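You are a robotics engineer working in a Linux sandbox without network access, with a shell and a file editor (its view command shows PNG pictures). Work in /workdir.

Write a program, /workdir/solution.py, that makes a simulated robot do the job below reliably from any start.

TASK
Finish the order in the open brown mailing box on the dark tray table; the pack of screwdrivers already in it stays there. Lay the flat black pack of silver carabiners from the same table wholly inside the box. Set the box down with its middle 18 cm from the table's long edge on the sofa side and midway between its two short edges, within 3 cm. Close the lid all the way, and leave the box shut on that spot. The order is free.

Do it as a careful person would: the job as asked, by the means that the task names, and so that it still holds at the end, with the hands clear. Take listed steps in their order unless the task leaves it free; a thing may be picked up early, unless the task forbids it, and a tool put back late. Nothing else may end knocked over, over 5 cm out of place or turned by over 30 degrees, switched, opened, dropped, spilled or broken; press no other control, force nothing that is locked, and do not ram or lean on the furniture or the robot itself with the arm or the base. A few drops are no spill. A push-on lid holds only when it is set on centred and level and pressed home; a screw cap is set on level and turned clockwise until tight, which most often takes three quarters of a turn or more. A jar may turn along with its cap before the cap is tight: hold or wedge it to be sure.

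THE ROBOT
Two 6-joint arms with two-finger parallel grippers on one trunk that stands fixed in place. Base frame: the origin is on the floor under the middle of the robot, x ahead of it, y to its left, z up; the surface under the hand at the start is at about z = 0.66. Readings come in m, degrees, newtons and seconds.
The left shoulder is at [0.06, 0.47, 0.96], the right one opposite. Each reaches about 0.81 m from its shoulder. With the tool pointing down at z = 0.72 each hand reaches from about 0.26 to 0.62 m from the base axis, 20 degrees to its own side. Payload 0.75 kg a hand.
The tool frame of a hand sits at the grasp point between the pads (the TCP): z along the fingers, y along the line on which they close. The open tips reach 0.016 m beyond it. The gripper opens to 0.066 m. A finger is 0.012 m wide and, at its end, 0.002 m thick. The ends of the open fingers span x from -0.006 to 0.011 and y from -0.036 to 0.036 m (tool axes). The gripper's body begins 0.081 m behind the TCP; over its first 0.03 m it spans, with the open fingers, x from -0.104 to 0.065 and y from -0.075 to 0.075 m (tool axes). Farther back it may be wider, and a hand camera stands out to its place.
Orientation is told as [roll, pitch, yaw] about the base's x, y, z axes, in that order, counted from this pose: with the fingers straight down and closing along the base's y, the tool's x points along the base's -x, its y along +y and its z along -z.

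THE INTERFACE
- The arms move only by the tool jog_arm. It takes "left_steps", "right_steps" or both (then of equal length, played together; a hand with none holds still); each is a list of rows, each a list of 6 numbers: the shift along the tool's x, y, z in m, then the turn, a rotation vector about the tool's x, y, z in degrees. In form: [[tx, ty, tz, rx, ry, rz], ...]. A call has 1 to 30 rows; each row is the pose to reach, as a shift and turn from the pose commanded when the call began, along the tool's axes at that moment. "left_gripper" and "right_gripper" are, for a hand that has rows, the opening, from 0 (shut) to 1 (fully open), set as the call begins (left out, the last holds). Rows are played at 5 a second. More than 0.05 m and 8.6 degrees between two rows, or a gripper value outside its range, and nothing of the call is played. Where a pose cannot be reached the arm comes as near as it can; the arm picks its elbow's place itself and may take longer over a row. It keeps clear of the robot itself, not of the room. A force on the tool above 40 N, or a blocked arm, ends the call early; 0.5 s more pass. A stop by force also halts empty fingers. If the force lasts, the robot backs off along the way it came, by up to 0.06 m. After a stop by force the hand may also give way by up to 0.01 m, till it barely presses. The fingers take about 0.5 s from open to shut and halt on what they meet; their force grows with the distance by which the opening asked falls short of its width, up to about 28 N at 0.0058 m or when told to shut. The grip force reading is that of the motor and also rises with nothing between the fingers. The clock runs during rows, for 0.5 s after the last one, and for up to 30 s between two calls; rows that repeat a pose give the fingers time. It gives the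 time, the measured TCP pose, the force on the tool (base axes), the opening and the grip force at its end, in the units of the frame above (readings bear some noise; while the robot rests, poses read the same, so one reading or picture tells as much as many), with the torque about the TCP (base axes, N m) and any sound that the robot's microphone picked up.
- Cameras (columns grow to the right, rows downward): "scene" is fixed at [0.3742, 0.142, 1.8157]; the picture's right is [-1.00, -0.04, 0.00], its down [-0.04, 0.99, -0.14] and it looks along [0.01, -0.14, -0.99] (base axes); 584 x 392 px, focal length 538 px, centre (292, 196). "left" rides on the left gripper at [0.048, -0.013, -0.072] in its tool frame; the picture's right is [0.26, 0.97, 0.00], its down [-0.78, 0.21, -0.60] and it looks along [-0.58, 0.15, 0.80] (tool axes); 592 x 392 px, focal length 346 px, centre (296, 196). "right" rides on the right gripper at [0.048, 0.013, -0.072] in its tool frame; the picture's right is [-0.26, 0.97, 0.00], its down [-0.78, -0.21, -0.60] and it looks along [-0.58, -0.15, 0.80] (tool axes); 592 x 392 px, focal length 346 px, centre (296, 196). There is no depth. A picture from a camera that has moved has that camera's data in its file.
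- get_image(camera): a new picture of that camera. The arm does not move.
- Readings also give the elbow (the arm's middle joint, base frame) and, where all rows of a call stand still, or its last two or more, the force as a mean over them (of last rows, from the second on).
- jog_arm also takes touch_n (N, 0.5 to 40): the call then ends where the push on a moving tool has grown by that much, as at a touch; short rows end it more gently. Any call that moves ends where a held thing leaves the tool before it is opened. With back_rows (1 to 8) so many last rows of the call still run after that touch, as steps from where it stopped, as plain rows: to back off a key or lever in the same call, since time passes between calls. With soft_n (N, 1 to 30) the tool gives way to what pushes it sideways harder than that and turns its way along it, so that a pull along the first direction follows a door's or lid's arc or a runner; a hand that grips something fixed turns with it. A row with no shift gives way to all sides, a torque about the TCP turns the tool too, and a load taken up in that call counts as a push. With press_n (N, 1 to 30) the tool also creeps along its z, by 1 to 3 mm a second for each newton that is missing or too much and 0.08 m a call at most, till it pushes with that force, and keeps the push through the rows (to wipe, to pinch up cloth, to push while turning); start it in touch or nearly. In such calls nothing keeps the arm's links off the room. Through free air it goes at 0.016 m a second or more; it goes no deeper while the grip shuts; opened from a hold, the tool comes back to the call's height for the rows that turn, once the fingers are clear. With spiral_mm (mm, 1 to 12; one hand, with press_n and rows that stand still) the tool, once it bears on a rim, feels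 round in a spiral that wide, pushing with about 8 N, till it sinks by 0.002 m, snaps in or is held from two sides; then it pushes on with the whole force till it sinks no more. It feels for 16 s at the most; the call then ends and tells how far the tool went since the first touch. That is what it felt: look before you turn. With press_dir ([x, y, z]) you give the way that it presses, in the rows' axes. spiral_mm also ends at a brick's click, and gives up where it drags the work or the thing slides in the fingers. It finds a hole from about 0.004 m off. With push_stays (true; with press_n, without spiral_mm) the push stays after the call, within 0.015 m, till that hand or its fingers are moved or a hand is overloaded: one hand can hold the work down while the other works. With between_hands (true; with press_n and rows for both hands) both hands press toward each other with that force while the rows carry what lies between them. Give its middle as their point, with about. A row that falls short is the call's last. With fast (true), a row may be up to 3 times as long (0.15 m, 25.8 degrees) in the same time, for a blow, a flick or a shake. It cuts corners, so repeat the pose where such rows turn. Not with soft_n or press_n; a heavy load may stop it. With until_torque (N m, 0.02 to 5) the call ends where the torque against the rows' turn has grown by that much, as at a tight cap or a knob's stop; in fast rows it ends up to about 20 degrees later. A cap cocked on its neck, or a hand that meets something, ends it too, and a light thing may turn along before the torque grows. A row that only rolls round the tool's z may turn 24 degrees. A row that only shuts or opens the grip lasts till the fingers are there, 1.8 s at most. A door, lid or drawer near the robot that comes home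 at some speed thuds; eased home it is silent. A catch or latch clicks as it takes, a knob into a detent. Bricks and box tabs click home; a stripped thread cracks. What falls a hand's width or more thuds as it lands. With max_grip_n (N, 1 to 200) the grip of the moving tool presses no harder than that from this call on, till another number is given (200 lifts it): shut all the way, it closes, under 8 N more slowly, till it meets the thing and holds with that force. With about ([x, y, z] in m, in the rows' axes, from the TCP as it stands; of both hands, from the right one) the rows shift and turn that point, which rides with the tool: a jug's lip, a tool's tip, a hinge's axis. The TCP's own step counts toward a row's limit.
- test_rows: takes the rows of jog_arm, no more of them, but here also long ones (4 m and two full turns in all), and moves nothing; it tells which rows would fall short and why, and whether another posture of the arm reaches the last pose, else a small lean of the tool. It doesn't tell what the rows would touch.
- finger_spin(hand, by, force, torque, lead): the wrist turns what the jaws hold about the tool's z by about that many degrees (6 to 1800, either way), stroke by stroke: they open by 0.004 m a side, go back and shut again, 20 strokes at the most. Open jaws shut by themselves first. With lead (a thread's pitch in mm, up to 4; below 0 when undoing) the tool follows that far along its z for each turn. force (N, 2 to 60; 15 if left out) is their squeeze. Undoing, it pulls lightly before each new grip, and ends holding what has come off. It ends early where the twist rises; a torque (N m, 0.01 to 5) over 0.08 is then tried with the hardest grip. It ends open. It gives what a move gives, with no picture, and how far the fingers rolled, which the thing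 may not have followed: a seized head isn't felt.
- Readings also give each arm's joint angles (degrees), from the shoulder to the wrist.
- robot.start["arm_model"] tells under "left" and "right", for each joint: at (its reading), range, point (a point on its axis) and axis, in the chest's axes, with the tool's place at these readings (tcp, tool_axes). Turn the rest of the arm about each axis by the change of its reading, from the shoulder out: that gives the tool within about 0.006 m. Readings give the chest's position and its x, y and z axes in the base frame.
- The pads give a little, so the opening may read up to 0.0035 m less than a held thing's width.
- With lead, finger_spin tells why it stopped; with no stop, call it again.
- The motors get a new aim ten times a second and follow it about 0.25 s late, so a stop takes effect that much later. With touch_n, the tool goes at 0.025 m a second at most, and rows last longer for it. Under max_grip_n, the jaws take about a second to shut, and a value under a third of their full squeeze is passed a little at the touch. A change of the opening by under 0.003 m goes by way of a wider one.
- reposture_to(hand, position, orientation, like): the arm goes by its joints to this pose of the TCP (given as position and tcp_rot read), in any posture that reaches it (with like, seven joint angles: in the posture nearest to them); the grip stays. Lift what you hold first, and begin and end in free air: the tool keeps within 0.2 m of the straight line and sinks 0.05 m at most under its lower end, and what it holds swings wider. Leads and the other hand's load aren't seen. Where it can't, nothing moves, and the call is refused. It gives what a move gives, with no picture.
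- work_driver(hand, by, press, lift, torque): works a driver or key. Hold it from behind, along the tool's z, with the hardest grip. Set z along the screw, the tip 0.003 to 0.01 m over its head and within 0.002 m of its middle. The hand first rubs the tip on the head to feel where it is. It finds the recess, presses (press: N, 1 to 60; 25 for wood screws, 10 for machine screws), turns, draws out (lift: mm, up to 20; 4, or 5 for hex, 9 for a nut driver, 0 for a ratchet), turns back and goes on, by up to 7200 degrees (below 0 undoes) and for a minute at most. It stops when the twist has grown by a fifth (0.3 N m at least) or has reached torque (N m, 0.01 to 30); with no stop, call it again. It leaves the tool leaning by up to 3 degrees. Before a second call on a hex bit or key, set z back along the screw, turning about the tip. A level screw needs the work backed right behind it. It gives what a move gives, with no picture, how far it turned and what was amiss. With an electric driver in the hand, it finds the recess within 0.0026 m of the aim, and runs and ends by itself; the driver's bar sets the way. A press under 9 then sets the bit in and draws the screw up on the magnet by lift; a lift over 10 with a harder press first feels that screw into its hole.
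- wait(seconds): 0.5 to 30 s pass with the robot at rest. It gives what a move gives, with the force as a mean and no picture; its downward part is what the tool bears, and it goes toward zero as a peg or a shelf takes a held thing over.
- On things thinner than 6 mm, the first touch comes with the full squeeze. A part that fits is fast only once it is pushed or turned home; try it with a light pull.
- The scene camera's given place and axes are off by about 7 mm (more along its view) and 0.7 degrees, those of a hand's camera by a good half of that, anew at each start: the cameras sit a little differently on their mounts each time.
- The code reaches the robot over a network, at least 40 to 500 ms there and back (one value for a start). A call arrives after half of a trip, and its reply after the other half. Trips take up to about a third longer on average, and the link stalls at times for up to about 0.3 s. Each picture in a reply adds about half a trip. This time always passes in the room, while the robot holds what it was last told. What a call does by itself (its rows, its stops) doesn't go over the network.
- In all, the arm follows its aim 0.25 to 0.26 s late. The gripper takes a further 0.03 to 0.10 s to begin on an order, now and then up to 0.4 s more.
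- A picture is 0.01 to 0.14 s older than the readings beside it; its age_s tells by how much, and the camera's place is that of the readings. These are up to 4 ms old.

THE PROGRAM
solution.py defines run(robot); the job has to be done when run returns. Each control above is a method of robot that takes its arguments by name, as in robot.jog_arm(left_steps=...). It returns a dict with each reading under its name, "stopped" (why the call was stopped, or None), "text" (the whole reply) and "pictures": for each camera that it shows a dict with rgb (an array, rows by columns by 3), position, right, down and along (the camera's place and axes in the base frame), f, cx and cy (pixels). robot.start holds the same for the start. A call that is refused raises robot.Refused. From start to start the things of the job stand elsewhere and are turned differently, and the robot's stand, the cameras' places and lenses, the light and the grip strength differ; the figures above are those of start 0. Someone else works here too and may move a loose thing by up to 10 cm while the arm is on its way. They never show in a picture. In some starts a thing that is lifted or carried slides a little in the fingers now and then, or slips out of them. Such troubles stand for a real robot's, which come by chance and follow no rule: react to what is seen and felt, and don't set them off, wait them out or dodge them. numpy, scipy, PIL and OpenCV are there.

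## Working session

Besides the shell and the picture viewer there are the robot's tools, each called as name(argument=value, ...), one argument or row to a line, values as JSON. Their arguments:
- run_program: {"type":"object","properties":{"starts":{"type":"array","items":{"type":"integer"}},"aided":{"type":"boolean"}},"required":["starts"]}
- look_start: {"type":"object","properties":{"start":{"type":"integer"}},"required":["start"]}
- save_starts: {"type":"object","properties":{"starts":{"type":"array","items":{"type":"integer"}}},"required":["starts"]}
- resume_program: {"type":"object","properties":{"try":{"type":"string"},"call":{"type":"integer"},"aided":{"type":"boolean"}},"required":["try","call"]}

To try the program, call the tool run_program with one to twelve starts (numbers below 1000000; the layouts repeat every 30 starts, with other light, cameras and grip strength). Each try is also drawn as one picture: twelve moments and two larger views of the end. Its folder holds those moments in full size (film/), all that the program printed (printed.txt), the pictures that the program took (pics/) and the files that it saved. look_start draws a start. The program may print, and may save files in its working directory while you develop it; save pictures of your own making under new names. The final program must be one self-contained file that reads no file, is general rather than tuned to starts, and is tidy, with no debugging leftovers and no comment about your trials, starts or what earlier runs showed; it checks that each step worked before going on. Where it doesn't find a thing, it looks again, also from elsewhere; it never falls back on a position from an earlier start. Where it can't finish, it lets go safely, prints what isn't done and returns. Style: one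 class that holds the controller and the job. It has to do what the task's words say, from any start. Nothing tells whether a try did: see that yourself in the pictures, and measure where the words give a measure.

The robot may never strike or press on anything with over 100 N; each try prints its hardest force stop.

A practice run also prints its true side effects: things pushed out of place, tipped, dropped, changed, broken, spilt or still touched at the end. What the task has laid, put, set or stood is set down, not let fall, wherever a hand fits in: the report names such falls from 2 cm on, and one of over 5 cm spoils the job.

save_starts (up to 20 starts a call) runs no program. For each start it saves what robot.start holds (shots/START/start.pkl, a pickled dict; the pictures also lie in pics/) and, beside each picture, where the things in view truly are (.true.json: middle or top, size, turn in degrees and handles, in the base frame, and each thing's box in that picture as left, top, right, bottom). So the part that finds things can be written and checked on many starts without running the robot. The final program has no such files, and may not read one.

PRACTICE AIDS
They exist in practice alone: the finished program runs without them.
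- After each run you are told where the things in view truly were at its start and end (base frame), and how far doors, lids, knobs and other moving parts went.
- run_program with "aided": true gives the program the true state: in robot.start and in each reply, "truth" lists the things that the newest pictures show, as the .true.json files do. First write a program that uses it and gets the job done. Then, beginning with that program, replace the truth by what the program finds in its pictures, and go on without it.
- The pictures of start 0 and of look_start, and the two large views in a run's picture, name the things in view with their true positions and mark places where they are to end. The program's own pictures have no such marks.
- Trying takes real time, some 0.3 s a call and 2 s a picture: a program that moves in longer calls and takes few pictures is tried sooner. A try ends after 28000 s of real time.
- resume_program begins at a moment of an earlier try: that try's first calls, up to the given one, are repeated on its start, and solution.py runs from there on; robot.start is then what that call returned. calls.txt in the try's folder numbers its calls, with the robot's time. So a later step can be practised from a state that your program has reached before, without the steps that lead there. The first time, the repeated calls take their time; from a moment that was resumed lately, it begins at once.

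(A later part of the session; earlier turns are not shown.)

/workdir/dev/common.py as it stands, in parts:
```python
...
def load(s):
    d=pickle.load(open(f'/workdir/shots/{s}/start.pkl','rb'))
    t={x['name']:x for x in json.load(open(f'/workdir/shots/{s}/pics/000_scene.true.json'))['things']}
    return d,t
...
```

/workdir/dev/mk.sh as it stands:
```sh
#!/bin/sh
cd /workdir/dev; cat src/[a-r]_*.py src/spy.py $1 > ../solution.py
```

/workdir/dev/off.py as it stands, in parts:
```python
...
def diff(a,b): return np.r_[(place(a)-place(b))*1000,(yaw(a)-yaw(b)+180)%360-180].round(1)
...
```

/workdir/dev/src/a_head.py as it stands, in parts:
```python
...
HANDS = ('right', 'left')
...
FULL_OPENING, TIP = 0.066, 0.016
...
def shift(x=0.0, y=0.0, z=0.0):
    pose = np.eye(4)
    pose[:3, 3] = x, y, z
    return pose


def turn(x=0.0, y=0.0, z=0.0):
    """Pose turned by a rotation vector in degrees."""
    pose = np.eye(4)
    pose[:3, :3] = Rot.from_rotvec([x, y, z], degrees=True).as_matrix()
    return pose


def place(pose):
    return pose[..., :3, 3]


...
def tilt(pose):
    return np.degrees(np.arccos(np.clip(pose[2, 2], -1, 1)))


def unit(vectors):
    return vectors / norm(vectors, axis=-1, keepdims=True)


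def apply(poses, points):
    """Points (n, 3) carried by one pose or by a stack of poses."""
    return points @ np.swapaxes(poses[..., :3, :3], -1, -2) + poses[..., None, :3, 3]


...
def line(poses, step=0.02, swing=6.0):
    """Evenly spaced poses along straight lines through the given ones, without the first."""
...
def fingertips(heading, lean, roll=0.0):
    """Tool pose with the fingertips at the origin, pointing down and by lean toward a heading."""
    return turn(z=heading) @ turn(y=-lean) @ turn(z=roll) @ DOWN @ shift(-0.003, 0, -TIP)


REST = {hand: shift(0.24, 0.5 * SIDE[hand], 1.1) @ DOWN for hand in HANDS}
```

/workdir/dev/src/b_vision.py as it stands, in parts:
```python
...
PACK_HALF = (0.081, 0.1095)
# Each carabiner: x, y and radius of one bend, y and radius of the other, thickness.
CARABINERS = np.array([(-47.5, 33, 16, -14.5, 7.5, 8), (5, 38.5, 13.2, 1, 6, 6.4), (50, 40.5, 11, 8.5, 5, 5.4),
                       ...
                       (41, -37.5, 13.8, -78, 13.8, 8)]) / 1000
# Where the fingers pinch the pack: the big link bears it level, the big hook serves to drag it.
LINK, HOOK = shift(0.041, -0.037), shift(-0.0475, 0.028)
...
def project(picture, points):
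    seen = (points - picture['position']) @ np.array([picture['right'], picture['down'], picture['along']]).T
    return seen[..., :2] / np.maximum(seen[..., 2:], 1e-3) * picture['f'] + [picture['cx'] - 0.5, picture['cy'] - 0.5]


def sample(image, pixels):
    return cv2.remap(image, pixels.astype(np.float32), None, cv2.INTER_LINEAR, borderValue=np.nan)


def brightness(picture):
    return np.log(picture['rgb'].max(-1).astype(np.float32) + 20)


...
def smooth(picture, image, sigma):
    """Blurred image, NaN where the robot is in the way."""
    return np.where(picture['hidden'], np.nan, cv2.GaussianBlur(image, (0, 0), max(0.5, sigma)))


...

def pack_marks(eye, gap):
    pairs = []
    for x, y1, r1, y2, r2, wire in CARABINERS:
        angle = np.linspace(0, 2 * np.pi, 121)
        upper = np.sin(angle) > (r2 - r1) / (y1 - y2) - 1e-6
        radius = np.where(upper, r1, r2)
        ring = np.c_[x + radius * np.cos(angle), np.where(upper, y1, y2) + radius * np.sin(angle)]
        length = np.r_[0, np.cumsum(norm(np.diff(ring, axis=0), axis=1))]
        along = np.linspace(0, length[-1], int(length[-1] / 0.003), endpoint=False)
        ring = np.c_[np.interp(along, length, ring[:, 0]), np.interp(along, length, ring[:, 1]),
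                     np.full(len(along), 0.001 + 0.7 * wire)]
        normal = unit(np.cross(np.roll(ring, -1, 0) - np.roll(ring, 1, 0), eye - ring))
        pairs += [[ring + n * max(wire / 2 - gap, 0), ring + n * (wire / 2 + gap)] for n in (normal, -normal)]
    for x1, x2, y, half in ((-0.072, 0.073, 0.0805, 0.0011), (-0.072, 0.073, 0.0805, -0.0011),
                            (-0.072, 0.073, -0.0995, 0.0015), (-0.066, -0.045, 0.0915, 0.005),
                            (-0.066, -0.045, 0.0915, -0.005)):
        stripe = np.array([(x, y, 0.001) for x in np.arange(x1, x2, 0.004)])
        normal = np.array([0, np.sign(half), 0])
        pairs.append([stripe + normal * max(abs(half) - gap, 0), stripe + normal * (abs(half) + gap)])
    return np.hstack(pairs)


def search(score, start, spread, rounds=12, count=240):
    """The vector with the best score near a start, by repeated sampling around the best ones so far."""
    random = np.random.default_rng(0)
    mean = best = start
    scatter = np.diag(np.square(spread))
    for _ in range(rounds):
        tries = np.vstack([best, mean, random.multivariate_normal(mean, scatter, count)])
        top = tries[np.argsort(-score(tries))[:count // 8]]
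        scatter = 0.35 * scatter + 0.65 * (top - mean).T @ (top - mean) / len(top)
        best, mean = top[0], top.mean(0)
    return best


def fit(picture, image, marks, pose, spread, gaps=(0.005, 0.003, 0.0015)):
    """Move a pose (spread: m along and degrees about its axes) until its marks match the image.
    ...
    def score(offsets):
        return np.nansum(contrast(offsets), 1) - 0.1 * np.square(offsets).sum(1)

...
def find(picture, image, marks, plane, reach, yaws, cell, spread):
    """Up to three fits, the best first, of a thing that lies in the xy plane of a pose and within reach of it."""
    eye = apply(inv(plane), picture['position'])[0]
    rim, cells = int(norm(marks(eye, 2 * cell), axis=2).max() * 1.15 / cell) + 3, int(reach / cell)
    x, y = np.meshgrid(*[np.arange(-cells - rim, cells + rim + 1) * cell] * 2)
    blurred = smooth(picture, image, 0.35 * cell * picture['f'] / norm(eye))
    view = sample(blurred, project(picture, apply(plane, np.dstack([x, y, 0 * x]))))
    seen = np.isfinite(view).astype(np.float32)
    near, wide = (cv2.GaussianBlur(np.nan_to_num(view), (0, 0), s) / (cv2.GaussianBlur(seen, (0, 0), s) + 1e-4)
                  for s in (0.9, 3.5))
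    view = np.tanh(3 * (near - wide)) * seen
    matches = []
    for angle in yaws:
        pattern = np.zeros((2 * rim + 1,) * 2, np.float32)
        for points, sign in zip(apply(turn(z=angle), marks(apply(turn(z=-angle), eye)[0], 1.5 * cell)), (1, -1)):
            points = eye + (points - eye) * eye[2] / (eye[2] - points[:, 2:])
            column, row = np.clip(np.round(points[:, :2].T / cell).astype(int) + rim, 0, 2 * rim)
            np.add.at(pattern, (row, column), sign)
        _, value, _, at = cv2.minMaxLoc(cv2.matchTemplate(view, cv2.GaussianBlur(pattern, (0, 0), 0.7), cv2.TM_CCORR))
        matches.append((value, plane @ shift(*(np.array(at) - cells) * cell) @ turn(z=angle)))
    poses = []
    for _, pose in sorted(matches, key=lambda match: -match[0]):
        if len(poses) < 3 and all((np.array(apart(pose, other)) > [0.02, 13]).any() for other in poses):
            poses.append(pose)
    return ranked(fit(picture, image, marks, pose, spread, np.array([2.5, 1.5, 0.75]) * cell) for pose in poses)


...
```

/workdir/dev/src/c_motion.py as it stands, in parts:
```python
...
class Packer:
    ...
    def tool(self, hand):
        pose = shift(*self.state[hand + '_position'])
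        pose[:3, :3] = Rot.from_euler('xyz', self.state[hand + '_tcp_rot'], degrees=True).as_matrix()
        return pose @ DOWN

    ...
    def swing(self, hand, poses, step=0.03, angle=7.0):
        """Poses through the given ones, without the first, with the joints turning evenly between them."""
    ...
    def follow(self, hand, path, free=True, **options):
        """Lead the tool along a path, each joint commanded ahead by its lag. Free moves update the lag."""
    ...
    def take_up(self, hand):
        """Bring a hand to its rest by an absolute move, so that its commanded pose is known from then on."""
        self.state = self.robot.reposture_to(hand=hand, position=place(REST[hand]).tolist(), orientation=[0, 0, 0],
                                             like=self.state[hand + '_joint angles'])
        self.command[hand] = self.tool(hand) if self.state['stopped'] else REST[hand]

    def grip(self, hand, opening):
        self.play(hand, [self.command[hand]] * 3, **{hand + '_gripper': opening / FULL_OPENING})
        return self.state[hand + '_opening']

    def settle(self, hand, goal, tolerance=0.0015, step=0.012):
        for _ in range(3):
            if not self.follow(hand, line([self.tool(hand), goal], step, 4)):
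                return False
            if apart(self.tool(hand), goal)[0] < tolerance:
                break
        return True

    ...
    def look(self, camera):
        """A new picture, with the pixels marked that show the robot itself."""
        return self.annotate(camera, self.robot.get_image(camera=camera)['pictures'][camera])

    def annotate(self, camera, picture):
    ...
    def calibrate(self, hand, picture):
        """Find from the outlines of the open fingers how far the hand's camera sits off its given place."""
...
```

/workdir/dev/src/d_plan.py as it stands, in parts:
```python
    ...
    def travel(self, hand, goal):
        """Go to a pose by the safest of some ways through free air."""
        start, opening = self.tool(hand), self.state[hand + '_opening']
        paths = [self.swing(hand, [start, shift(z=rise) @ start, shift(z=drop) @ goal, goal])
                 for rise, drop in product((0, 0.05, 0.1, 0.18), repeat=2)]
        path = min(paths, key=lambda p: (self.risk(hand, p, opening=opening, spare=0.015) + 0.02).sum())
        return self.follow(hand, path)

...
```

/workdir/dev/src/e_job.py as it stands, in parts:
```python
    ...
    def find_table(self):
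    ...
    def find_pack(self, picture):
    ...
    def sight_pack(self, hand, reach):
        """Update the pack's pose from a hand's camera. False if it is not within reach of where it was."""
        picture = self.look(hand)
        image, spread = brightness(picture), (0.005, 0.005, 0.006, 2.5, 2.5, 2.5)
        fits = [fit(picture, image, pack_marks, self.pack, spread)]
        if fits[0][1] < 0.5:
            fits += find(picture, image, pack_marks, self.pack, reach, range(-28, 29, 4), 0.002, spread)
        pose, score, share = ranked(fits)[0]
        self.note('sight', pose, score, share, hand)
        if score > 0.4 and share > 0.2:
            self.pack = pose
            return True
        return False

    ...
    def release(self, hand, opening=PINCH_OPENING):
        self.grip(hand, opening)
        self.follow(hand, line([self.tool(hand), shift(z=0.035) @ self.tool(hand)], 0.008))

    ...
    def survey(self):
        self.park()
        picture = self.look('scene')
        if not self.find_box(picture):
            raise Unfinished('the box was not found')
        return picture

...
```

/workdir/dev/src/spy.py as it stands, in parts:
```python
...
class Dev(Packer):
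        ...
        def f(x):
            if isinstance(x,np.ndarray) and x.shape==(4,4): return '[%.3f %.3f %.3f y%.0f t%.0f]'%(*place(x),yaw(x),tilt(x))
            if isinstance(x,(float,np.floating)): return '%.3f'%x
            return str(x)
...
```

View /tmp/m.png

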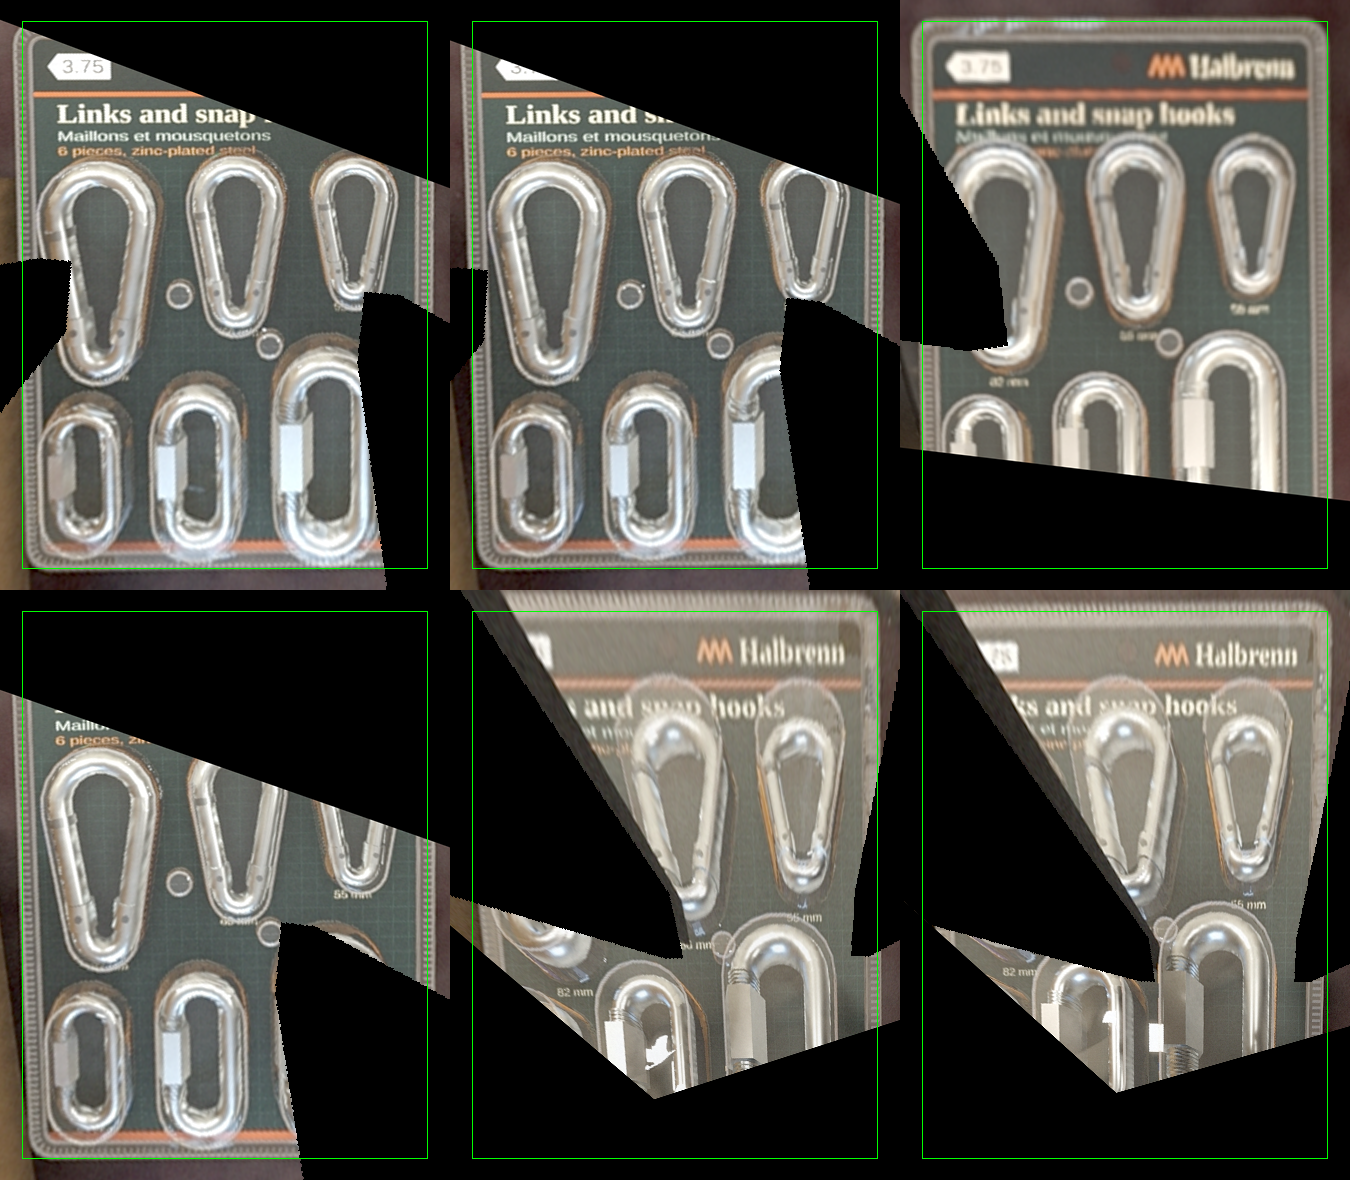

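```bash
cd /workdir/dev; python3 - <<'E'
b=open('src/b_vision.py').read()
i=b.index('# Each carabiner');j=b.index('# Where the fingers pinch')
b=b[:i]+'''# Light rings on it (carabiners, welds): x, y and radius of one bend, y and radius of the other, width, height.
PACK_RINGS = np.array([(-47.5, 33, 16, -14.5, 7.5, 8, 6.6), (5, 38.5, 13.2, 1, 6, 6.4, 5.5), (50, 40.5, 11, 8.5, 5, 5.4, 4.8),
                       (-53.5, -56, 9.7, -82, 9.7, 5, 4.5), (-9.5, -50, 11.3, -81, 11.3, 6, 5.2),
                       (41, -37.5, 13.8, -78, 13.8, 8, 6.6), (-18, 0.5, 4.4, 0.4, 4.4, 1.5, 2), (17.7, -19.4, 4.4, -19.5, 4.4, 1.5, 2)]) / 1000
# Light bars on it (border, stripes, price tag, nut of the big link): two ends, width, height.
PACK_BARS = np.array([(-79, -100, -79, 100, 4, 1), (79, -100, 79, 100, 4, 1), (-72, 107.5, 72, 107.5, 4, 1), (-72, -107.5, 72, -107.5, 4, 1),
                      (-72, 80.5, 72, 80.5, 2.2, 1), (-72, -101, 72, -101, 4, 1), (-66, 91.5, -45, 91.5, 10, 1), (27.2, -67, 27.2, -49, 11, 9)]) / 1000
'''+b[j:]
i=b.index('def pack_marks');j=b.index('def search')
b=b[:i]+'''def pack_marks(eye, gap):
    strokes = []
    for x, y1, r1, y2, r2, width, z in PACK_RINGS:
        angle = np.linspace(0, 2 * np.pi, 121)
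        upper = np.sin(angle) * (y1 - y2) >= r2 - r1 - 1e-9
        radius = np.where(upper, r1, r2)
        ring = np.c_[x + radius * np.cos(angle), np.where(upper, y1, y2) + radius * np.sin(angle), z + 0 * angle]
        length = np.r_[0, np.cumsum(norm(np.diff(ring, axis=0), axis=1))]
        ring = np.transpose([np.interp(np.arange(0, length[-1], 0.003), length, column) for column in ring.T])
        strokes.append((ring, unit(np.cross(np.roll(ring, -1, 0) - np.roll(ring, 1, 0), eye - ring)), width))
    for x1, y1, x2, y2, width, z in PACK_BARS:
        bar = np.linspace((x1, y1, z), (x2, y2, z), int(np.hypot(x2 - x1, y2 - y1) / 0.005) + 2)
        strokes.append((bar, unit(np.array([y1 - y2, x2 - x1, 0])), width))
    return np.hstack([[points + side * normal * max(width / 2 - gap, 0), points + side * normal * (width / 2 + gap)]
                      for points, normal, width in strokes for side in (1, -1)])


'''+b[j:]
open('src/b_vision.py','w').write(b)
E
cat > m2.py <<'E'
import off
from off import *
D=pickle.load(open('packs2.pkl','rb'));D=D[:22]+D[22::2]
P=[p for p,f in D];T=[f[0] for p,f in D];I=[brightness(p) for p in P]
R,B=off.PACK_RINGS,off.PACK_BARS
def part(r,b,gap=.001):
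    off.PACK_RINGS,off.PACK_BARS=r,b;v=[]
    for p,t,s in zip(P,T,S):
        pr=pack_marks(apply(inv(t),p['position'])[0],gap);l,d=sample(s,project(p,apply(t,pr)));v.append(np.tanh(2*(l-d)))
    off.PACK_RINGS,off.PACK_BARS=R,B
    return np.nanmean(np.hstack(v))
for it in range(7):
    F=[fit(p,i,pack_marks,t,(.002,.002,.003,1.5,1.5,1),(.002,.001)) for p,i,t in zip(P,I,T)];T=[f[0] for f in F]
    S=[smooth(p,i,.00045*p['f']/norm(p['position']-place(t))) for p,i,t in zip(P,I,T)]
    sc=[]
    for k in range(len(R)):
        dirs=[[0],[1],[2],[3],[4],[5],[6]] if k<3 else [[0],[1],[3],[2,4],[5],[6]] if k<6 else [[0],[1,3],[2,4],[5],[6]]
        for d in dirs:
            c=[]
            for e in(0,-.0003,.0003,-.0008,.0008):
                r=R[k:k+1].copy();r[0,d]+=e;c.append((part(r,B[:0]),e))
            R[k,d]+=max(c)[1]
        sc.append(max(c)[0])
    for k in range(len(B)):
        ax=[0,2] if B[k,0]==B[k,2] else [1,3]
        for d in ([[4]] if k<4 else [ax,[4]]+[[5]]*(k==7)):
            c=[]
            for e in(0,-.0003,.0003,-.0008,.0008):
                r=B[k:k+1].copy();r[0,d]+=e
                if k<4:r[0,ax]-=np.sign(r[0,ax])*e/2
                c.append((part(R[:0],r),e,r))
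            B[k]=max(c,key=lambda x:x[0])[2][0]
        sc.append(max(x[0] for x in c))
    print(it,np.mean([f[1] for f in F]).round(3),np.round(sc,2),flush=True)
print((R*1000).round(1));print((B*1000).round(1))
pickle.dump(list(zip(P,F)),open('packs3.pkl','wb'))
print(np.array([np.r_[place(inv(f[0]@LINK)@t@LINK)*1000,Rot.from_matrix((inv(f[0])@t)[:3,:3]).as_rotvec(degrees=True),tilt(f[0]),tilt(t)] for (p,f),t in zip(D,T)]).round(1)[::3])
E
time python3 m2.py
```

```text
0 0.463 [0.58 0.56 0.58 0.63 0.5  0.46 0.67 0.67 0.32 0.43 0.28 0.42 0.59 0.32 0.6  0.46]
1 0.497 [0.65 0.59 0.62 0.68 0.55 0.47 0.73 0.68 0.37 0.43 0.31 0.42 0.59 0.33 0.61 0.5 ]
2 0.522 [0.68 0.6  0.62 0.68 0.59 0.49 0.75 0.68 0.36 0.43 0.33 0.44 0.59 0.33 0.63 0.51]
3 0.528 [0.68 0.6  0.62 0.67 0.6  0.5  0.75 0.69 0.37 0.42 0.33 0.45 0.59 0.33 0.61 0.58]
4 0.533 [0.68 0.6  0.62 0.68 0.6  0.52 0.77 0.71 0.36 0.42 0.33 0.45 0.58 0.32 0.61 0.59]
5 0.545 [0.71 0.61 0.63 0.69 0.61 0.55 0.76 0.73 0.42 0.43 0.33 0.44 0.59 0.33 0.63 0.55]
6 0.555 [0.71 0.61 0.63 0.7  0.62 0.56 0.76 0.75 0.46 0.44 0.33 0.45 0.6  0.32 0.64 0.56]
[[-46.   33.3  15.7 -14.7   8.3   9.1   6.9]
 [  5.   39.6  13.2  -0.6   6.3   7.8   4.6]
 [ 49.7  40.5  11.3   8.2   5.9   6.    4.5]
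 [-53.5 -55.1   9.7 -80.9   9.7   6.6   4.2]
 [ -9.8 -49.1  11.3 -80.7  11.3   8.2   4.9]
 [ 40.4 -37.2  13.8 -79.2  13.8   9.8   6.3]
 [-18.    1.1   4.4   1.    4.4   2.    3.2]
 [ 17.4 -19.4   4.4 -19.5   4.4   2.    2.3]]
[[ -79.3 -100.   -79.3  100.     3.4    1. ]
 [  79.1 -100.    79.1  100.     3.7    1. ]
 [ -72.   107.6   72.   107.6    3.8    1. ]
 [ -72.  -108.    72.  -108.     2.9    1. ]
 [ -72.    79.6   72.    79.6    3.3    1. ]
 [ -72.  -101.3   72.  -101.3    4.8    1. ]
 [ -66.    90.6  -45.    90.6   10.2    1. ]
 [  25.7  -67.    25.7  -49.    10.5   14.1]]
[[  3.2   4.1  12.8  -8.6   3.2   2.3   6.8  15.5]
 [ -1.2  -3.5   5.3  -0.5  -1.   -0.8   3.    2.9]
 [  0.   -0.   -1.3   0.4   2.5  -1.    5.6   5.9]
 [ -0.6  -4.7   6.   -0.6  -0.6  -0.7   1.6   2.3]
 [ -1.4   0.2  -0.7   0.2  -0.2   0.6   4.    3.8]
 [  0.2   4.8  10.9   3.1  -3.9   1.3   7.2   3.6]
 [  3.6  -1.3  -4.8   1.6   5.5   0.7   7.    2.9]
 [  3.8  -2.7 -11.1  -2.9   6.8   1.9   6.3   6. ]
 [ -1.8   1.9  -2.1   0.9  -0.6  -1.3   3.6   2.7]
 [  0.7   1.2   2.1   1.3   0.4   0.    1.8   0.6]
 [  1.3   3.4   5.1   0.9  -0.9   0.8   2.5   1.4]
 [  1.9   3.3   4.4   1.2  -0.6   0.6   2.6   1.3]
 [  1.8   3.4   2.    2.    3.    0.6   4.3   1.3]
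 [  0.5   2.3   0.7   0.6   1.3   0.4   2.2   1.2]
 [ -0.1   0.5   0.2   0.4   1.   -0.3   6.    5.4]
 [ -1.2   0.7  -0.3   0.3  -0.5   0.    4.9   4.7]]
real	2m50.991s
user	2m43.079s
sys	0m17.929s
```

```bash
cd /workdir/dev; python3 - <<'E'
import re
b=open('src/b_vision.py').read()
i=b.index('PACK_RINGS =');j=b.index('# Light bars')
b=b[:i]+'''PACK_RINGS = np.array([(-46, 33.3, 15.7, -14.7, 8.3, 9.1, 6.9), (5, 39.6, 13.2, -0.6, 6.3, 7.8, 4.6),
                       (49.7, 40.5, 11.3, 8.2, 5.9, 6, 4.5), (-53.5, -55.1, 9.7, -80.9, 9.7, 6.6, 4.2),
                       (-9.8, -49.1, 11.3, -80.7, 11.3, 8.2, 4.9), (40.4, -37.2, 13.8, -79.2, 13.8, 9.8, 6.3),
                       (-18, 1, 4.4, 1, 4.4, 2, 3), (17.4, -19.4, 4.4, -19.4, 4.4, 2, 2.5)]) / 1000
'''+b[j:]
i=b.index('PACK_BARS =');j=b.index('# Where the fingers pinch')
b=b[:i]+'''PACK_BARS = np.array([(-79.2, -100, -79.2, 100, 3.6, 1), (79.2, -100, 79.2, 100, 3.6, 1), (-72, 107.7, 72, 107.7, 3.6, 1),
                      (-72, -107.7, 72, -107.7, 3.6, 1), (-72, 79.6, 72, 79.6, 3.3, 1), (-72, -101.3, 72, -101.3, 4.8, 1),
                      (-66, 90.6, -45, 90.6, 10.2, 1), (25.9, -67, 25.9, -49, 10.5, 13)]) / 1000
'''+b[j:]
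open('src/b_vision.py','w').write(b)
E
cat > m3.py <<'E'
import off
from off import *
from scipy.optimize import minimize
D=pickle.load(open('packs3.pkl','rb'))[1::3]
cem=off.search
def bfgs(score,x,h=.04):
    def f(x):
        v=score(x+np.vstack([np.zeros(6),np.eye(6)*h,-np.eye(6)*h]));return -v[0],-(v[1:7]-v[7:])/(2*h)
    r=minimize(f,x,jac=True,method='BFGS',options=dict(maxiter=60));return r.x,-r.fun
def s_b(score,start,spread): return bfgs(score,cem(score,start,spread,8,160))[0]
V={'cem12':cem,'cem36x80':lambda s,a,b:cem(s,a,b,36,80),'cem30x240':lambda s,a,b:cem(s,a,b,30,240),'cem+bfgs':s_b}
for name in sys.argv[1:]:
    off.search=V[name];rng=np.random.default_rng(0);R=[];t0=time.time()
    for p,f in D:
        I=brightness(p);o=[]
        for k in range(3):
            g=fit(p,I,pack_marks,f[0]@shift(*rng.normal(0,.002,3))@turn(*rng.normal(0,2,3)),(.005,.005,.006,2.5,2.5,2.5),(.004,.002,.001))
            d=inv(f[0]@LINK)@g[0]@LINK;o.append(np.r_[place(d)*1000,Rot.from_matrix(d[:3,:3]).as_rotvec(degrees=True),g[1]*g[2]/f[1]/f[2]])
        R.append(o)
    R=np.array(R);print(name,'%.2fs'%((time.time()-t0)/R[...,0].size),'mean',R.mean((0,1)),'sd',R.std(1).mean(0),'max',R.std(1).max(0))
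E
(python3 m3.py cem12 cem+bfgs cem36x80 > /tmp/p0 2>&1 & python3 m3.py cem30x240 > /tmp/p1 2>&1; wait); cat /tmp/p0 /tmp/p1
```

```text
cem12 0.97s mean [ 0.081 -0.266 -0.309 -0.24   0.085  0.101  1.012] sd [0.018 0.037 0.071 0.044 0.047 0.02  0.001] max [0.036 0.191 0.454 0.266 0.224 0.096 0.003]
cem+bfgs 0.75s mean [ 0.063 -0.227 -0.236 -0.164  0.048  0.078  1.011] sd [0.041 0.12  0.256 0.14  0.088 0.056 0.002] max [0.266 0.809 2.321 1.376 0.194 0.437 0.011]
cem36x80 0.80s mean [ 0.093 -0.193 -0.271 -0.135  0.007  0.071  1.014] sd [0.031 0.053 0.094 0.107 0.102 0.041 0.002] max [0.349 0.57  0.945 1.215 1.222 0.498 0.014]
cem30x240 2.40s mean [ 0.07  -0.271 -0.286 -0.221  0.083  0.1    1.013] sd [0.005 0.016 0.039 0.021 0.024 0.011 0.001] max [0.022 0.164 0.358 0.191 0.269 0.12  0.003]
```

```bash
cd /workdir/dev; sed -i 's/fits = \[fit(picture, image, pack_marks, self.pack, spread)\]/fits = [fit(picture, image, pack_marks, self.pack, spread, (0.004, 0.002, 0.001))]/' src/e_job.py; sed -i 's/np.array(\[2.5, 1.5, 0.75\])/np.array([2.2, 1.1, 0.5])/' src/b_vision.py
cat > e7.py <<'E'
def experiment(r):
    b=Dev(r)
    for h in HANDS: b.mount[h],_=b.calibrate(h,b.annotate(h,r.start['pictures'][h]))
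    for h in HANDS: b.follow(h,b.swing(h,[b.tool(h),REST[h]]),free=False);b.take_up(h)
    b.find_table();b.find_pack(b.survey())
    h='left' if b.pack[1,3]>0 else 'right'
    TR=[(-.037,0,0),(-.033,0,0),(-.042,0,0),(-.037,-12,0),(-.029,0,0),(-.033,-8,0)] if h=='left' else [(-.037,0,16),(-.032,0,16),(-.037,-12,16),(-.033,-8,24),(-.029,0,16),(-.035,-6,8)]
    b.grip(h,.056)
    b.travel(h,b.pack@shift(z=.11)@LINK@fingertips(-90,0)@shift(.03));b.sight_pack(h,.13)
    for y,ang,lean in TR:
        hold=shift(.0425,y)@fingertips(-90+ang,lean)
        for k in range(2): b.settle(h,b.pack@shift(z=.028)@hold);b.sight_pack(h,.13)
        b.follow(h,line([b.tool(h),b.pack@shift(z=.016)@hold,b.pack@shift(z=-.003)@hold],.005),free=False)
        def rel(tag):
            ok=b.sight_pack(h,.02);d=inv(b.pack)@b.tool(h);tip=place(d@shift(.003,0,TIP))*1000;t=r.truth['carabiner pack']
            print('RES',(y,ang,lean),tag,ok,'tip',tip.round(1),'rot',Rot.from_matrix((hold@inv(d))[:3,:3]).as_rotvec(degrees=True).round(1),'op',b.state[h+'_opening'],'Fz',b.state[h+'_wrist_force'][2],'true',t['tilt'],t['foot_top_z'])
        rel('down');b.grip(h,0);rel('shut');T0=b.tool(h);P0=b.pack
        for tag,path in(('up',[shift(z=.07)@T0]),('shake',[shift(z=.09)@T0,shift(z=.05)@T0]*3+[shift(z=.07)@T0])):
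            d=inv(b.tool(h))@b.pack;b.follow(h,line([b.tool(h),*path],.008 if tag=='up' else .02));b.pack=b.tool(h)@d;rel(tag)
        b.follow(h,line([b.tool(h),T0],.006),free=False);b.release(h);b.pack=P0;b.sight_pack(h,.1)
E
./mk.sh e7.py
```

```text
(no output)
```

run_program(
  starts=[12,13],
  aided=true,
)

```text
start 12: the program ran to its end; ended at 314 s after 119 calls; force stops 0; side effects: none; picture: runs/015_start12/film.png
truly, at the start (base frame, m): carabiner pack middle [0.342, 0.03, 0.667], turned -174.0 degrees; mailing box middle [0.58, 0.158, 0.704], turned -90.0 degrees; tray table top [0.457, 0.15, 0.66], turned -90.0 degrees; mailing box lid middle [0.69, 0.158, 0.855], turned to 100.0 degrees (shut 0.0, open 100.0)
truly, at the end (base frame, m): carabiner pack middle [0.306, 0.056, 0.667], turned -164.0 degrees; mailing box middle [0.58, 0.158, 0.704], turned -90.0 degrees; tray table top [0.457, 0.15, 0.66], turned -90.0 degrees; mailing box lid middle [0.69, 0.158, 0.855], turned to 100.0 degrees (shut 0.0, open 100.0); screwdriver pack middle [0.578, 0.158, 0.678], turned 0.0 degrees; tape measure card middle [0.15, -0.775, 0.806], turned -90.0 degrees
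truly, parts that move: mailing box lid turns from 0 (shut) to 100 (open) degrees: 100 at the start, 100 to 100 on the way, 100 at the end

start 13: the program ran to its end; ended at 323 s after 119 calls; force stops 2, the hardest at 40 N; side effects: carabiner pack was dropped, not set down; carabiner pack was let fall 5 cm into its place; picture: runs/015_start13/film.png
truly, at the start (base frame, m): carabiner pack middle [0.286, -0.18, 0.667], turned 7.0 degrees; mailing box middle [0.547, -0.032, 0.704], turned -90.0 degrees; tray table top [0.407, -0.05, 0.66], turned -90.0 degrees; mailing box lid middle [0.657, -0.032, 0.855], turned to 100.0 degrees (shut 0.0, open 100.0)
truly, at the end (base frame, m): carabiner pack middle [0.212, -0.193, 0.667], turned -24.0 degrees; mailing box middle [0.547, -0.032, 0.704], turned -90.0 degrees; tray table top [0.407, -0.05, 0.66], turned -90.0 degrees; mailing box lid middle [0.657, -0.032, 0.855], turned to 100.0 degrees (shut 0.0, open 100.0); screwdriver pack middle [0.545, -0.032, 0.678], turned 0.0 degrees
truly, parts that move: mailing box lid turns from 0 (shut) to 100 (open) degrees: 100 at the start, 100 to 100 on the way, 100 at the end
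```

```bash
cd /workdir; grep -hE "RES|Error|left the" runs/015_*/printed.txt | cut -c5-170
```

```text
(-0.037, 0, 0) down True tip [ 43.7 -37.9  -3.4] rot [1.6 0.3 0.2] op 0.0562 Fz 7.2 true 0 [0.66, 0.673]
(-0.037, 0, 0) shut True tip [ 38.4 -37.2  -2. ] rot [-2.3  7.1  1.2] op 0.0421 Fz 6.5 true 0 [0.66, 0.674]
(-0.037, 0, 0) up True tip [ 38.4 -37.   -2.5] rot [-9.1  3.1  0.5] op 0.0421 Fz -12.5 true 11 [0.698, 0.752]
(-0.037, 0, 0) shake False tip [ 38.4 -37.   -2.5] rot [-9.1  3.1  0.5] op 0.0417 Fz -11.7 true 23 [0.669, 0.766]
(-0.033, 0, 0) down True tip [ 45.4 -36.4  -2.6] rot [ 0.8  2.  -0.7] op 0.0566 Fz 8.3 true 0 [0.66, 0.673]
(-0.033, 0, 0) shut True tip [ 38.9 -35.2  -2.5] rot [0.5 0.6 1.9] op 0.0421 Fz 7.8 true 0 [0.66, 0.674]
(-0.033, 0, 0) up True tip [ 38.7 -35.1  -2.5] rot [0.3 0.1 1.9] op 0.0421 Fz -12.2 true 0 [0.726, 0.741]
(-0.033, 0, 0) shake False tip [ 38.7 -35.1  -2.5] rot [0.3 0.1 1.9] op 0.0417 Fz -11.2 true 24 [0.669, 0.769]
(-0.042, 0, 0) down True tip [ 44.5 -42.4  -2.6] rot [0.9 0.9 0.6] op 0.0562 Fz 7.4 true 0 [0.66, 0.673]
(-0.042, 0, 0) shut True tip [ 38.3 -42.1  -3.1] rot [ 0.8 -0.1  2.2] op 0.0425 Fz 7.6 true 0 [0.66, 0.674]
(-0.042, 0, 0) up True tip [ 38.5 -42.   -3.2] rot [ 0.6 -0.2  2.1] op 0.0425 Fz -12.0 true 0 [0.726, 0.74]
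(-0.042, 0, 0) shake False tip [ 38.5 -42.   -3.2] rot [ 0.6 -0.2  2.1] op 0.0417 Fz -12.2 true 28 [0.66, 0.774]
(-0.037, -12, 0) down True tip [ 45.3 -36.    0.1] rot [-1.5  6.  -0.3] op 0.0562 Fz 9.0 true 0 [0.66, 0.674]
(-0.037, -12, 0) shut True tip [ 39.2 -33.7   0.8] rot [-1.6  5.2  0.8] op 0.0429 Fz 9.0 true 0 [0.66, 0.674]
(-0.037, -12, 0) up True tip [ 39.6 -35.1  -1.5] rot [0.5 1.1 0.3] op 0.0429 Fz -11.6 true 1 [0.723, 0.739]
(-0.037, -12, 0) shake True tip [ 39.4 -34.3  -1.1] rot [-0.4  0.9  0.2] op 0.0425 Fz -11.4 true 1 [0.724, 0.743]
(-0.029, 0, 0) down True tip [ 43.3 -28.7  -0.6] rot [-2.   4.   0.3] op 0.0554 Fz 9.0 true 0 [0.66, 0.674]
(-0.029, 0, 0) shut True tip [ 37.5 -28.2  -2.4] rot [-0.4 -1.8  1.8] op 0.0406 Fz 8.5 true 0 [0.66, 0.674]
(-0.029, 0, 0) up True tip [ 39.4 -25.8   1.1] rot [-20.6  -3.7   5.2] op 0.0378 Fz -12.0 true 21 [0.673, 0.766]
(-0.029, 0, 0) shake True tip [ 39.1 -25.8   1.2] rot [-21.1  -3.7   5.2] op 0.0378 Fz -11.5 true 21 [0.676, 0.768]
XT 99 ['stopped in row 9 (left hand): the held thing left the tool; the commanded pose is now the measured one']
(-0.033, -8, 0) down False tip [ 43.3 -35.1  -1.3] rot [ 0.4  0.1 -0.2] op 0.0562 Fz 7.3 true 0 [0.66, 0.673]
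(-0.033, -8, 0) shut True tip [ 39.  -33.4  -2.2] rot [ 0.3 -0.3  0.7] op 0.0421 Fz 6.3 true 0 [0.66, 0.674]
(-0.033, -8, 0) up True tip [ 38.9 -33.6  -2.3] rot [ 0.4 -0.6  1. ] op 0.0421 Fz -12.2 true 0 [0.729, 0.744]
(-0.033, -8, 0) shake True tip [ 39.  -33.6  -2.1] rot [-0.2 -0.8  0.8] op 0.0421 Fz -10.6 true 1 [0.728, 0.746]
(-0.037, 0, 16) down True tip [ 41.1 -37.6  -0.1] rot [ 0.7 -0.1 -0.3] op 0.0563 Fz 12.2 true 0 [0.66, 0.673]
(-0.037, 0, 16) shut True tip [ 41.  -37.2  -0.1] rot [ 0.4 -0.3 -0.9] op 0.0406 Fz 11.5 true 0 [0.66, 0.674]
XT 21 ['stopped in row 9 (right hand): the held thing left the tool; the commanded pose is now the measured one']
(-0.037, 0, 16) up False tip [ 41.  -37.2  -0.1] rot [ 0.4 -0.3 -0.9] op 0.0 Fz 5.6 true 0 [0.66, 0.673]
(-0.037, 0, 16) shake False tip [ 41.  -37.2  -0.1] rot [ 0.4 -0.3 -0.9] op 0.0 Fz -9.5 true 0 [0.66, 0.673]
(-0.032, 0, 16) down True tip [ 40.7 -33.7  -0.2] rot [ 0.5 -0.3  0.3] op 0.0554 Fz 14.1 true 0 [0.66, 0.674]
(-0.032, 0, 16) shut True tip [ 41.  -32.4   0.1] rot [ 0.5 -0.3  0.2] op 0.0397 Fz 14.0 true 0 [0.66, 0.674]
XT 39 ['stopped in row 4 (right hand): the held thing left the tool; the commanded pose is now the measured one']
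(-0.032, 0, 16) up True tip [ 42.9 -21.7  21.3] rot [-1.6 -0.4 -3.5] op 0.0 Fz 5.5 true 0 [0.66, 0.673]
(-0.032, 0, 16) shake False tip [ 42.9 -21.7  21.3] rot [-1.6 -0.4 -3.5] op 0.0 Fz -10.1 true 0 [0.66, 0.673]
(-0.037, -12, 16) down False tip [ 41.1 -39.3   0.1] rot [ 0.3 -0.3 -0.4] op 0.0562 Fz 17.8 true 0 [0.66, 0.674]
(-0.037, -12, 16) shut True tip [ 41.3 -38.4  -0.2] rot [ 0.9 -0.5 -1.9] op 0.0418 Fz 18.0 true 0 [0.66, 0.674]
XT 58 ['stopped in row 10 (right hand): the held thing left the tool; the commanded pose is now the measured one']
(-0.037, -12, 16) up False tip [ 41.3 -38.4  -0.2] rot [ 0.9 -0.5 -1.9] op 0.0 Fz 5.1 true 0 [0.66, 0.673]
(-0.037, -12, 16) shake False tip [ 41.3 -38.4  -0.2] rot [ 0.9 -0.5 -1.9] op 0.0 Fz -9.8 true 0 [0.66, 0.673]
(-0.033, -8, 24) down False tip [ 42.7 -32.    1.6] rot [ 0.1 -0.3 -0.7] op 0.056 Fz 19.4 true 0 [0.66, 0.674]
(-0.033, -8, 24) shut False tip [ 46.2 -26.7   1.2] rot [-0.6  0.6 -0.2] op 0.0 Fz 12.5 true 0 [0.66, 0.674]
(-0.033, -8, 24) up False tip [ 46.2 -26.7   1.2] rot [-0.6  0.6 -0.2] op 0.0 Fz -9.4 true 0 [0.66, 0.674]
(-0.033, -8, 24) shake False tip [ 46.2 -26.7   1.2] rot [-0.6  0.6 -0.2] op 0.0 Fz -9.1 true 0 [0.66, 0.674]
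(-0.029, 0, 16) down False tip [ 44.1 -28.4  -0. ] rot [ 0.3  0.1 -0.1] op 0.0558 Fz 19.6 true 0 [0.66, 0.674]
(-0.029, 0, 16) shut False tip [ 46.7 -24.   -0.8] rot [-0.6  0.4  0.6] op 0.0 Fz 11.6 true 0 [0.66, 0.673]
(-0.029, 0, 16) up False tip [ 46.7 -24.   -0.8] rot [-0.6  0.4  0.6] op 0.0 Fz -9.4 true 0 [0.66, 0.674]
(-0.029, 0, 16) shake False tip [ 46.7 -24.   -0.8] rot [-0.6  0.4  0.6] op 0.0 Fz -8.8 true 0 [0.66, 0.674]
(-0.035, -6, 8) down False tip [ 43.1 -35.8  -1.4] rot [ 0.2 -0.2  0.6] op 0.0554 Fz 14.0 true 0 [0.66, 0.674]
(-0.035, -6, 8) shut True tip [ 41.5 -36.5  -1.2] rot [ 0.6 -0.5  1.5] op 0.0419 Fz 13.5 true 0 [0.66, 0.674]
(-0.035, -6, 8) up False tip [ 41.5 -36.5  -1.2] rot [ 0.6 -0.5  1.5] op 0.0402 Fz -12.3 true 27 [0.66, 0.771]
XT 114 ['stopped in row 10 (right hand): the held thing left the tool; the commanded pose is now the measured one']
(-0.035, -6, 8) shake False tip [ 41.5 -36.5  -1.2] rot [ 0.6 -0.5  1.5] op 0.0 Fz 6.7 true 0 [0.66, 0.674]
```

```bash
cd /workdir/dev; for s in 12 13; do grep -h "sight" ../runs/015_start$s/printed.txt | awk '{printf "%s/%s ", $9, $10}'; echo; done
sed -i 's/if score > 0.4 and share > 0.2:/if score > 0.25 and share > 0.12:/; s/if fits\[0\]\[1\] < 0.5:/if fits[0][1] < 0.42:/' src/e_job.py
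cat > e7.py <<'E'
def experiment(r):
    b=Dev(r)
    for h in HANDS: b.mount[h],_=b.calibrate(h,b.annotate(h,r.start['pictures'][h]))
    for h in HANDS: b.follow(h,b.swing(h,[b.tool(h),REST[h]]),free=False);b.take_up(h)
    b.find_table();b.find_pack(b.survey())
    h='left' if b.pack[1,3]>0 else 'right'
    TR=[(-.039,-15,0),(-.044,-20,0),(-.034,-20,0),(-.042,-15,8),(-.044,-15,16),(-.039,165,0),(-.037,165,16)]
    b.grip(h,.056);last=None
    for y,ang,lean in TR:
        hold=shift(.0415,y)@fingertips(-90+ang,lean)
        if last!=(ang>0): b.travel(h,b.pack@shift(z=.11)@hold@shift(.03));b.sight_pack(h,.13)
        last=ang>0
        for k in range(2): b.settle(h,b.pack@shift(z=.028)@hold);b.sight_pack(h,.13)
        b.follow(h,line([b.tool(h),b.pack@shift(z=.016)@hold,b.pack@shift(z=-.004)@hold],.005),free=False)
        def rel(tag):
            ok=b.sight_pack(h,.02);d=inv(b.pack)@b.tool(h);tip=place(d@shift(.003,0,TIP))*1000;t=r.truth['carabiner pack']
            return f"{ok} tip {tip.round(1)} rot {Rot.from_matrix((hold@inv(d))[:3,:3]).as_rotvec(degrees=True).round(0)} op {b.state[h+'_opening']} {b.state[h+'_finger_force']} Fz {b.state[h+'_wrist_force'][2]}"
        b.grip(h,0);o=rel('shut');T0=b.tool(h);P0=b.pack
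        for tag,path in(('up',[shift(z=.06)@T0]),('shake',[shift(z=.075)@T0,shift(z=.035)@T0]*3+[shift(z=.06)@T0])):
            b.follow(h,line([b.tool(h),*path],.008 if tag=='up' else .02));b.look(h);o+=f" | {tag} {b.state[h+'_opening']} t{r.truth['carabiner pack']['tilt']}"
            if b.state[h+'_opening']<.02:last=None;break
        print('RES',(y,ang,lean),o)
        if last is not None:b.follow(h,line([b.tool(h),T0],.006),free=False)
        b.release(h)
E
./mk.sh e7.py
```

```text
0.509/0.402 0.568/0.243 0.576/0.246 0.478/0.227 0.495/0.204 0.414/0.207 0.275/0.223 0.500/0.283 0.537/0.255 0.550/0.246 0.469/0.227 0.497/0.210 0.485/0.210 0.316/0.204 0.505/0.285 0.551/0.252 0.552/0.247 0.470/0.226 0.512/0.208 0.498/0.208 0.368/0.191 0.536/0.272 0.516/0.267 0.531/0.281 0.402/0.250 0.423/0.221 0.437/0.212 0.443/0.211 0.548/0.306 0.493/0.271 0.497/0.255 0.422/0.244 0.476/0.226 0.463/0.205 0.464/0.208 0.557/0.463 0.462/0.253 0.503/0.264 0.399/0.240 0.438/0.206 0.436/0.207 0.428/0.207 0.536/0.333 
0.593/0.627 0.561/0.351 0.561/0.350 0.435/0.288 0.460/0.246 0.249/0.202 0.178/0.294 0.552/0.344 0.524/0.349 0.515/0.347 0.431/0.302 0.437/0.257 0.565/0.232 0.190/0.373 0.543/0.361 0.516/0.378 0.508/0.374 0.383/0.332 0.401/0.279 0.207/0.214 0.141/0.262 0.561/0.327 0.425/0.369 0.437/0.363 0.278/0.343 0.447/0.186 0.181/0.221 0.243/0.183 0.434/0.388 0.473/0.361 0.449/0.372 0.372/0.313 0.437/0.179 0.146/0.324 0.196/0.190 0.496/0.356 0.411/0.372 0.418/0.355 0.328/0.314 0.415/0.274 0.362/0.295 0.197/0.251 0.435/0.356 
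```

run_program(
  starts=[12,13,42,43],
  aided=true,
)

```text
start 12: the program ran to its end; ended at 221 s after 125 calls; force stops 0; side effects: carabiner pack was dropped, not set down; carabiner pack was let fall 5 cm into its place; picture: runs/016_start12/film.png
truly, at the start (base frame, m): carabiner pack middle [0.342, 0.03, 0.667], turned -174.0 degrees; mailing box middle [0.58, 0.158, 0.704], turned -90.0 degrees; tray table top [0.457, 0.15, 0.66], turned -90.0 degrees; mailing box lid middle [0.69, 0.158, 0.855], turned to 100.0 degrees (shut 0.0, open 100.0)
truly, at the end (base frame, m): carabiner pack middle [0.32, 0.019, 0.667], turned 125.0 degrees; mailing box middle [0.58, 0.158, 0.704], turned -90.0 degrees; tray table top [0.457, 0.15, 0.66], turned -90.0 degrees; mailing box lid middle [0.69, 0.158, 0.855], turned to 100.0 degrees (shut 0.0, open 100.0); screwdriver pack middle [0.578, 0.158, 0.678], turned 0.0 degrees; tape measure card middle [0.15, -0.775, 0.806], turned -90.0 degrees
truly, parts that move: mailing box lid turns from 0 (shut) to 100 (open) degrees: 100 at the start, 100 to 100 on the way, 100 at the end

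start 13: the program ran to its end; ended at 191 s after 111 calls; force stops 1, the hardest at 40 N; side effects: none; picture: runs/016_start13/film.png
truly, at the start (base frame, m): carabiner pack middle [0.286, -0.18, 0.667], turned 7.0 degrees; mailing box middle [0.547, -0.032, 0.704], turned -90.0 degrees; tray table top [0.407, -0.05, 0.66], turned -90.0 degrees; mailing box lid middle [0.657, -0.032, 0.855], turned to 100.0 degrees (shut 0.0, open 100.0)
truly, at the end (base frame, m): carabiner pack middle [0.311, -0.18, 0.667], turned -49.0 degrees; mailing box middle [0.547, -0.032, 0.704], turned -90.0 degrees; tray table top [0.407, -0.05, 0.66], turned -90.0 degrees; mailing box lid middle [0.657, -0.032, 0.855], turned to 100.0 degrees (shut 0.0, open 100.0); screwdriver pack middle [0.545, -0.032, 0.678], turned 0.0 degrees
truly, parts that move: mailing box lid turns from 0 (shut) to 100 (open) degrees: 100 at the start, 100 to 100 on the way, 100 at the end

start 42: the program ran to its end; ended at 219 s after 127 calls; force stops 0; side effects: none; picture: runs/016_start42/film.png
truly, at the start (base frame, m): carabiner pack middle [0.342, 0.03, 0.667], turned -174.0 degrees; mailing box middle [0.58, 0.158, 0.704], turned -90.0 degrees; tray table top [0.457, 0.15, 0.66], turned -90.0 degrees; mailing box lid middle [0.69, 0.158, 0.855], turned to 100.0 degrees (shut 0.0, open 100.0)
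truly, at the end (base frame, m): carabiner pack middle [0.341, 0.12, 0.667], turned 113.0 degrees; mailing box middle [0.581, 0.158, 0.704], turned -90.0 degrees; tray table top [0.457, 0.15, 0.66], turned -90.0 degrees; mailing box lid middle [0.691, 0.158, 0.855], turned to 100.0 degrees (shut 0.0, open 100.0); screwdriver pack middle [0.578, 0.158, 0.678], turned 0.0 degrees; tape measure card middle [0.15, -0.775, 0.806], turned -90.0 degrees
truly, parts that move: mailing box lid turns from 0 (shut) to 100 (open) degrees: 100 at the start, 100 to 100 on the way, 100 at the end

start 43: the program ran to its end; ended at 233 s after 124 calls; force stops 0; side effects: none; picture: runs/016_start43/film.png
truly, at the start (base frame, m): carabiner pack middle [0.286, -0.18, 0.667], turned 7.0 degrees; mailing box middle [0.547, -0.032, 0.704], turned -90.0 degrees; tray table top [0.407, -0.05, 0.66], turned -90.0 degrees; mailing box lid middle [0.657, -0.032, 0.855], turned to 100.0 degrees (shut 0.0, open 100.0); screwdriver pack middle [0.545, -0.032, 0.678], turned 0.0 degrees
truly, at the end (base frame, m): carabiner pack middle [0.35, -0.097, 0.667], turned -44.0 degrees; mailing box middle [0.575, -0.03, 0.704], turned -88.0 degrees; tray table top [0.407, -0.05, 0.66], turned -90.0 degrees; mailing box lid middle [0.685, -0.026, 0.855], turned to 100.0 degrees (shut 0.0, open 100.0); screwdriver pack middle [0.572, -0.03, 0.678], turned 2.0 degrees
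truly, parts that move: mailing box lid turns from 0 (shut) to 100 (open) degrees: 100 at the start, 100 to 100 on the way, 100 at the end
```

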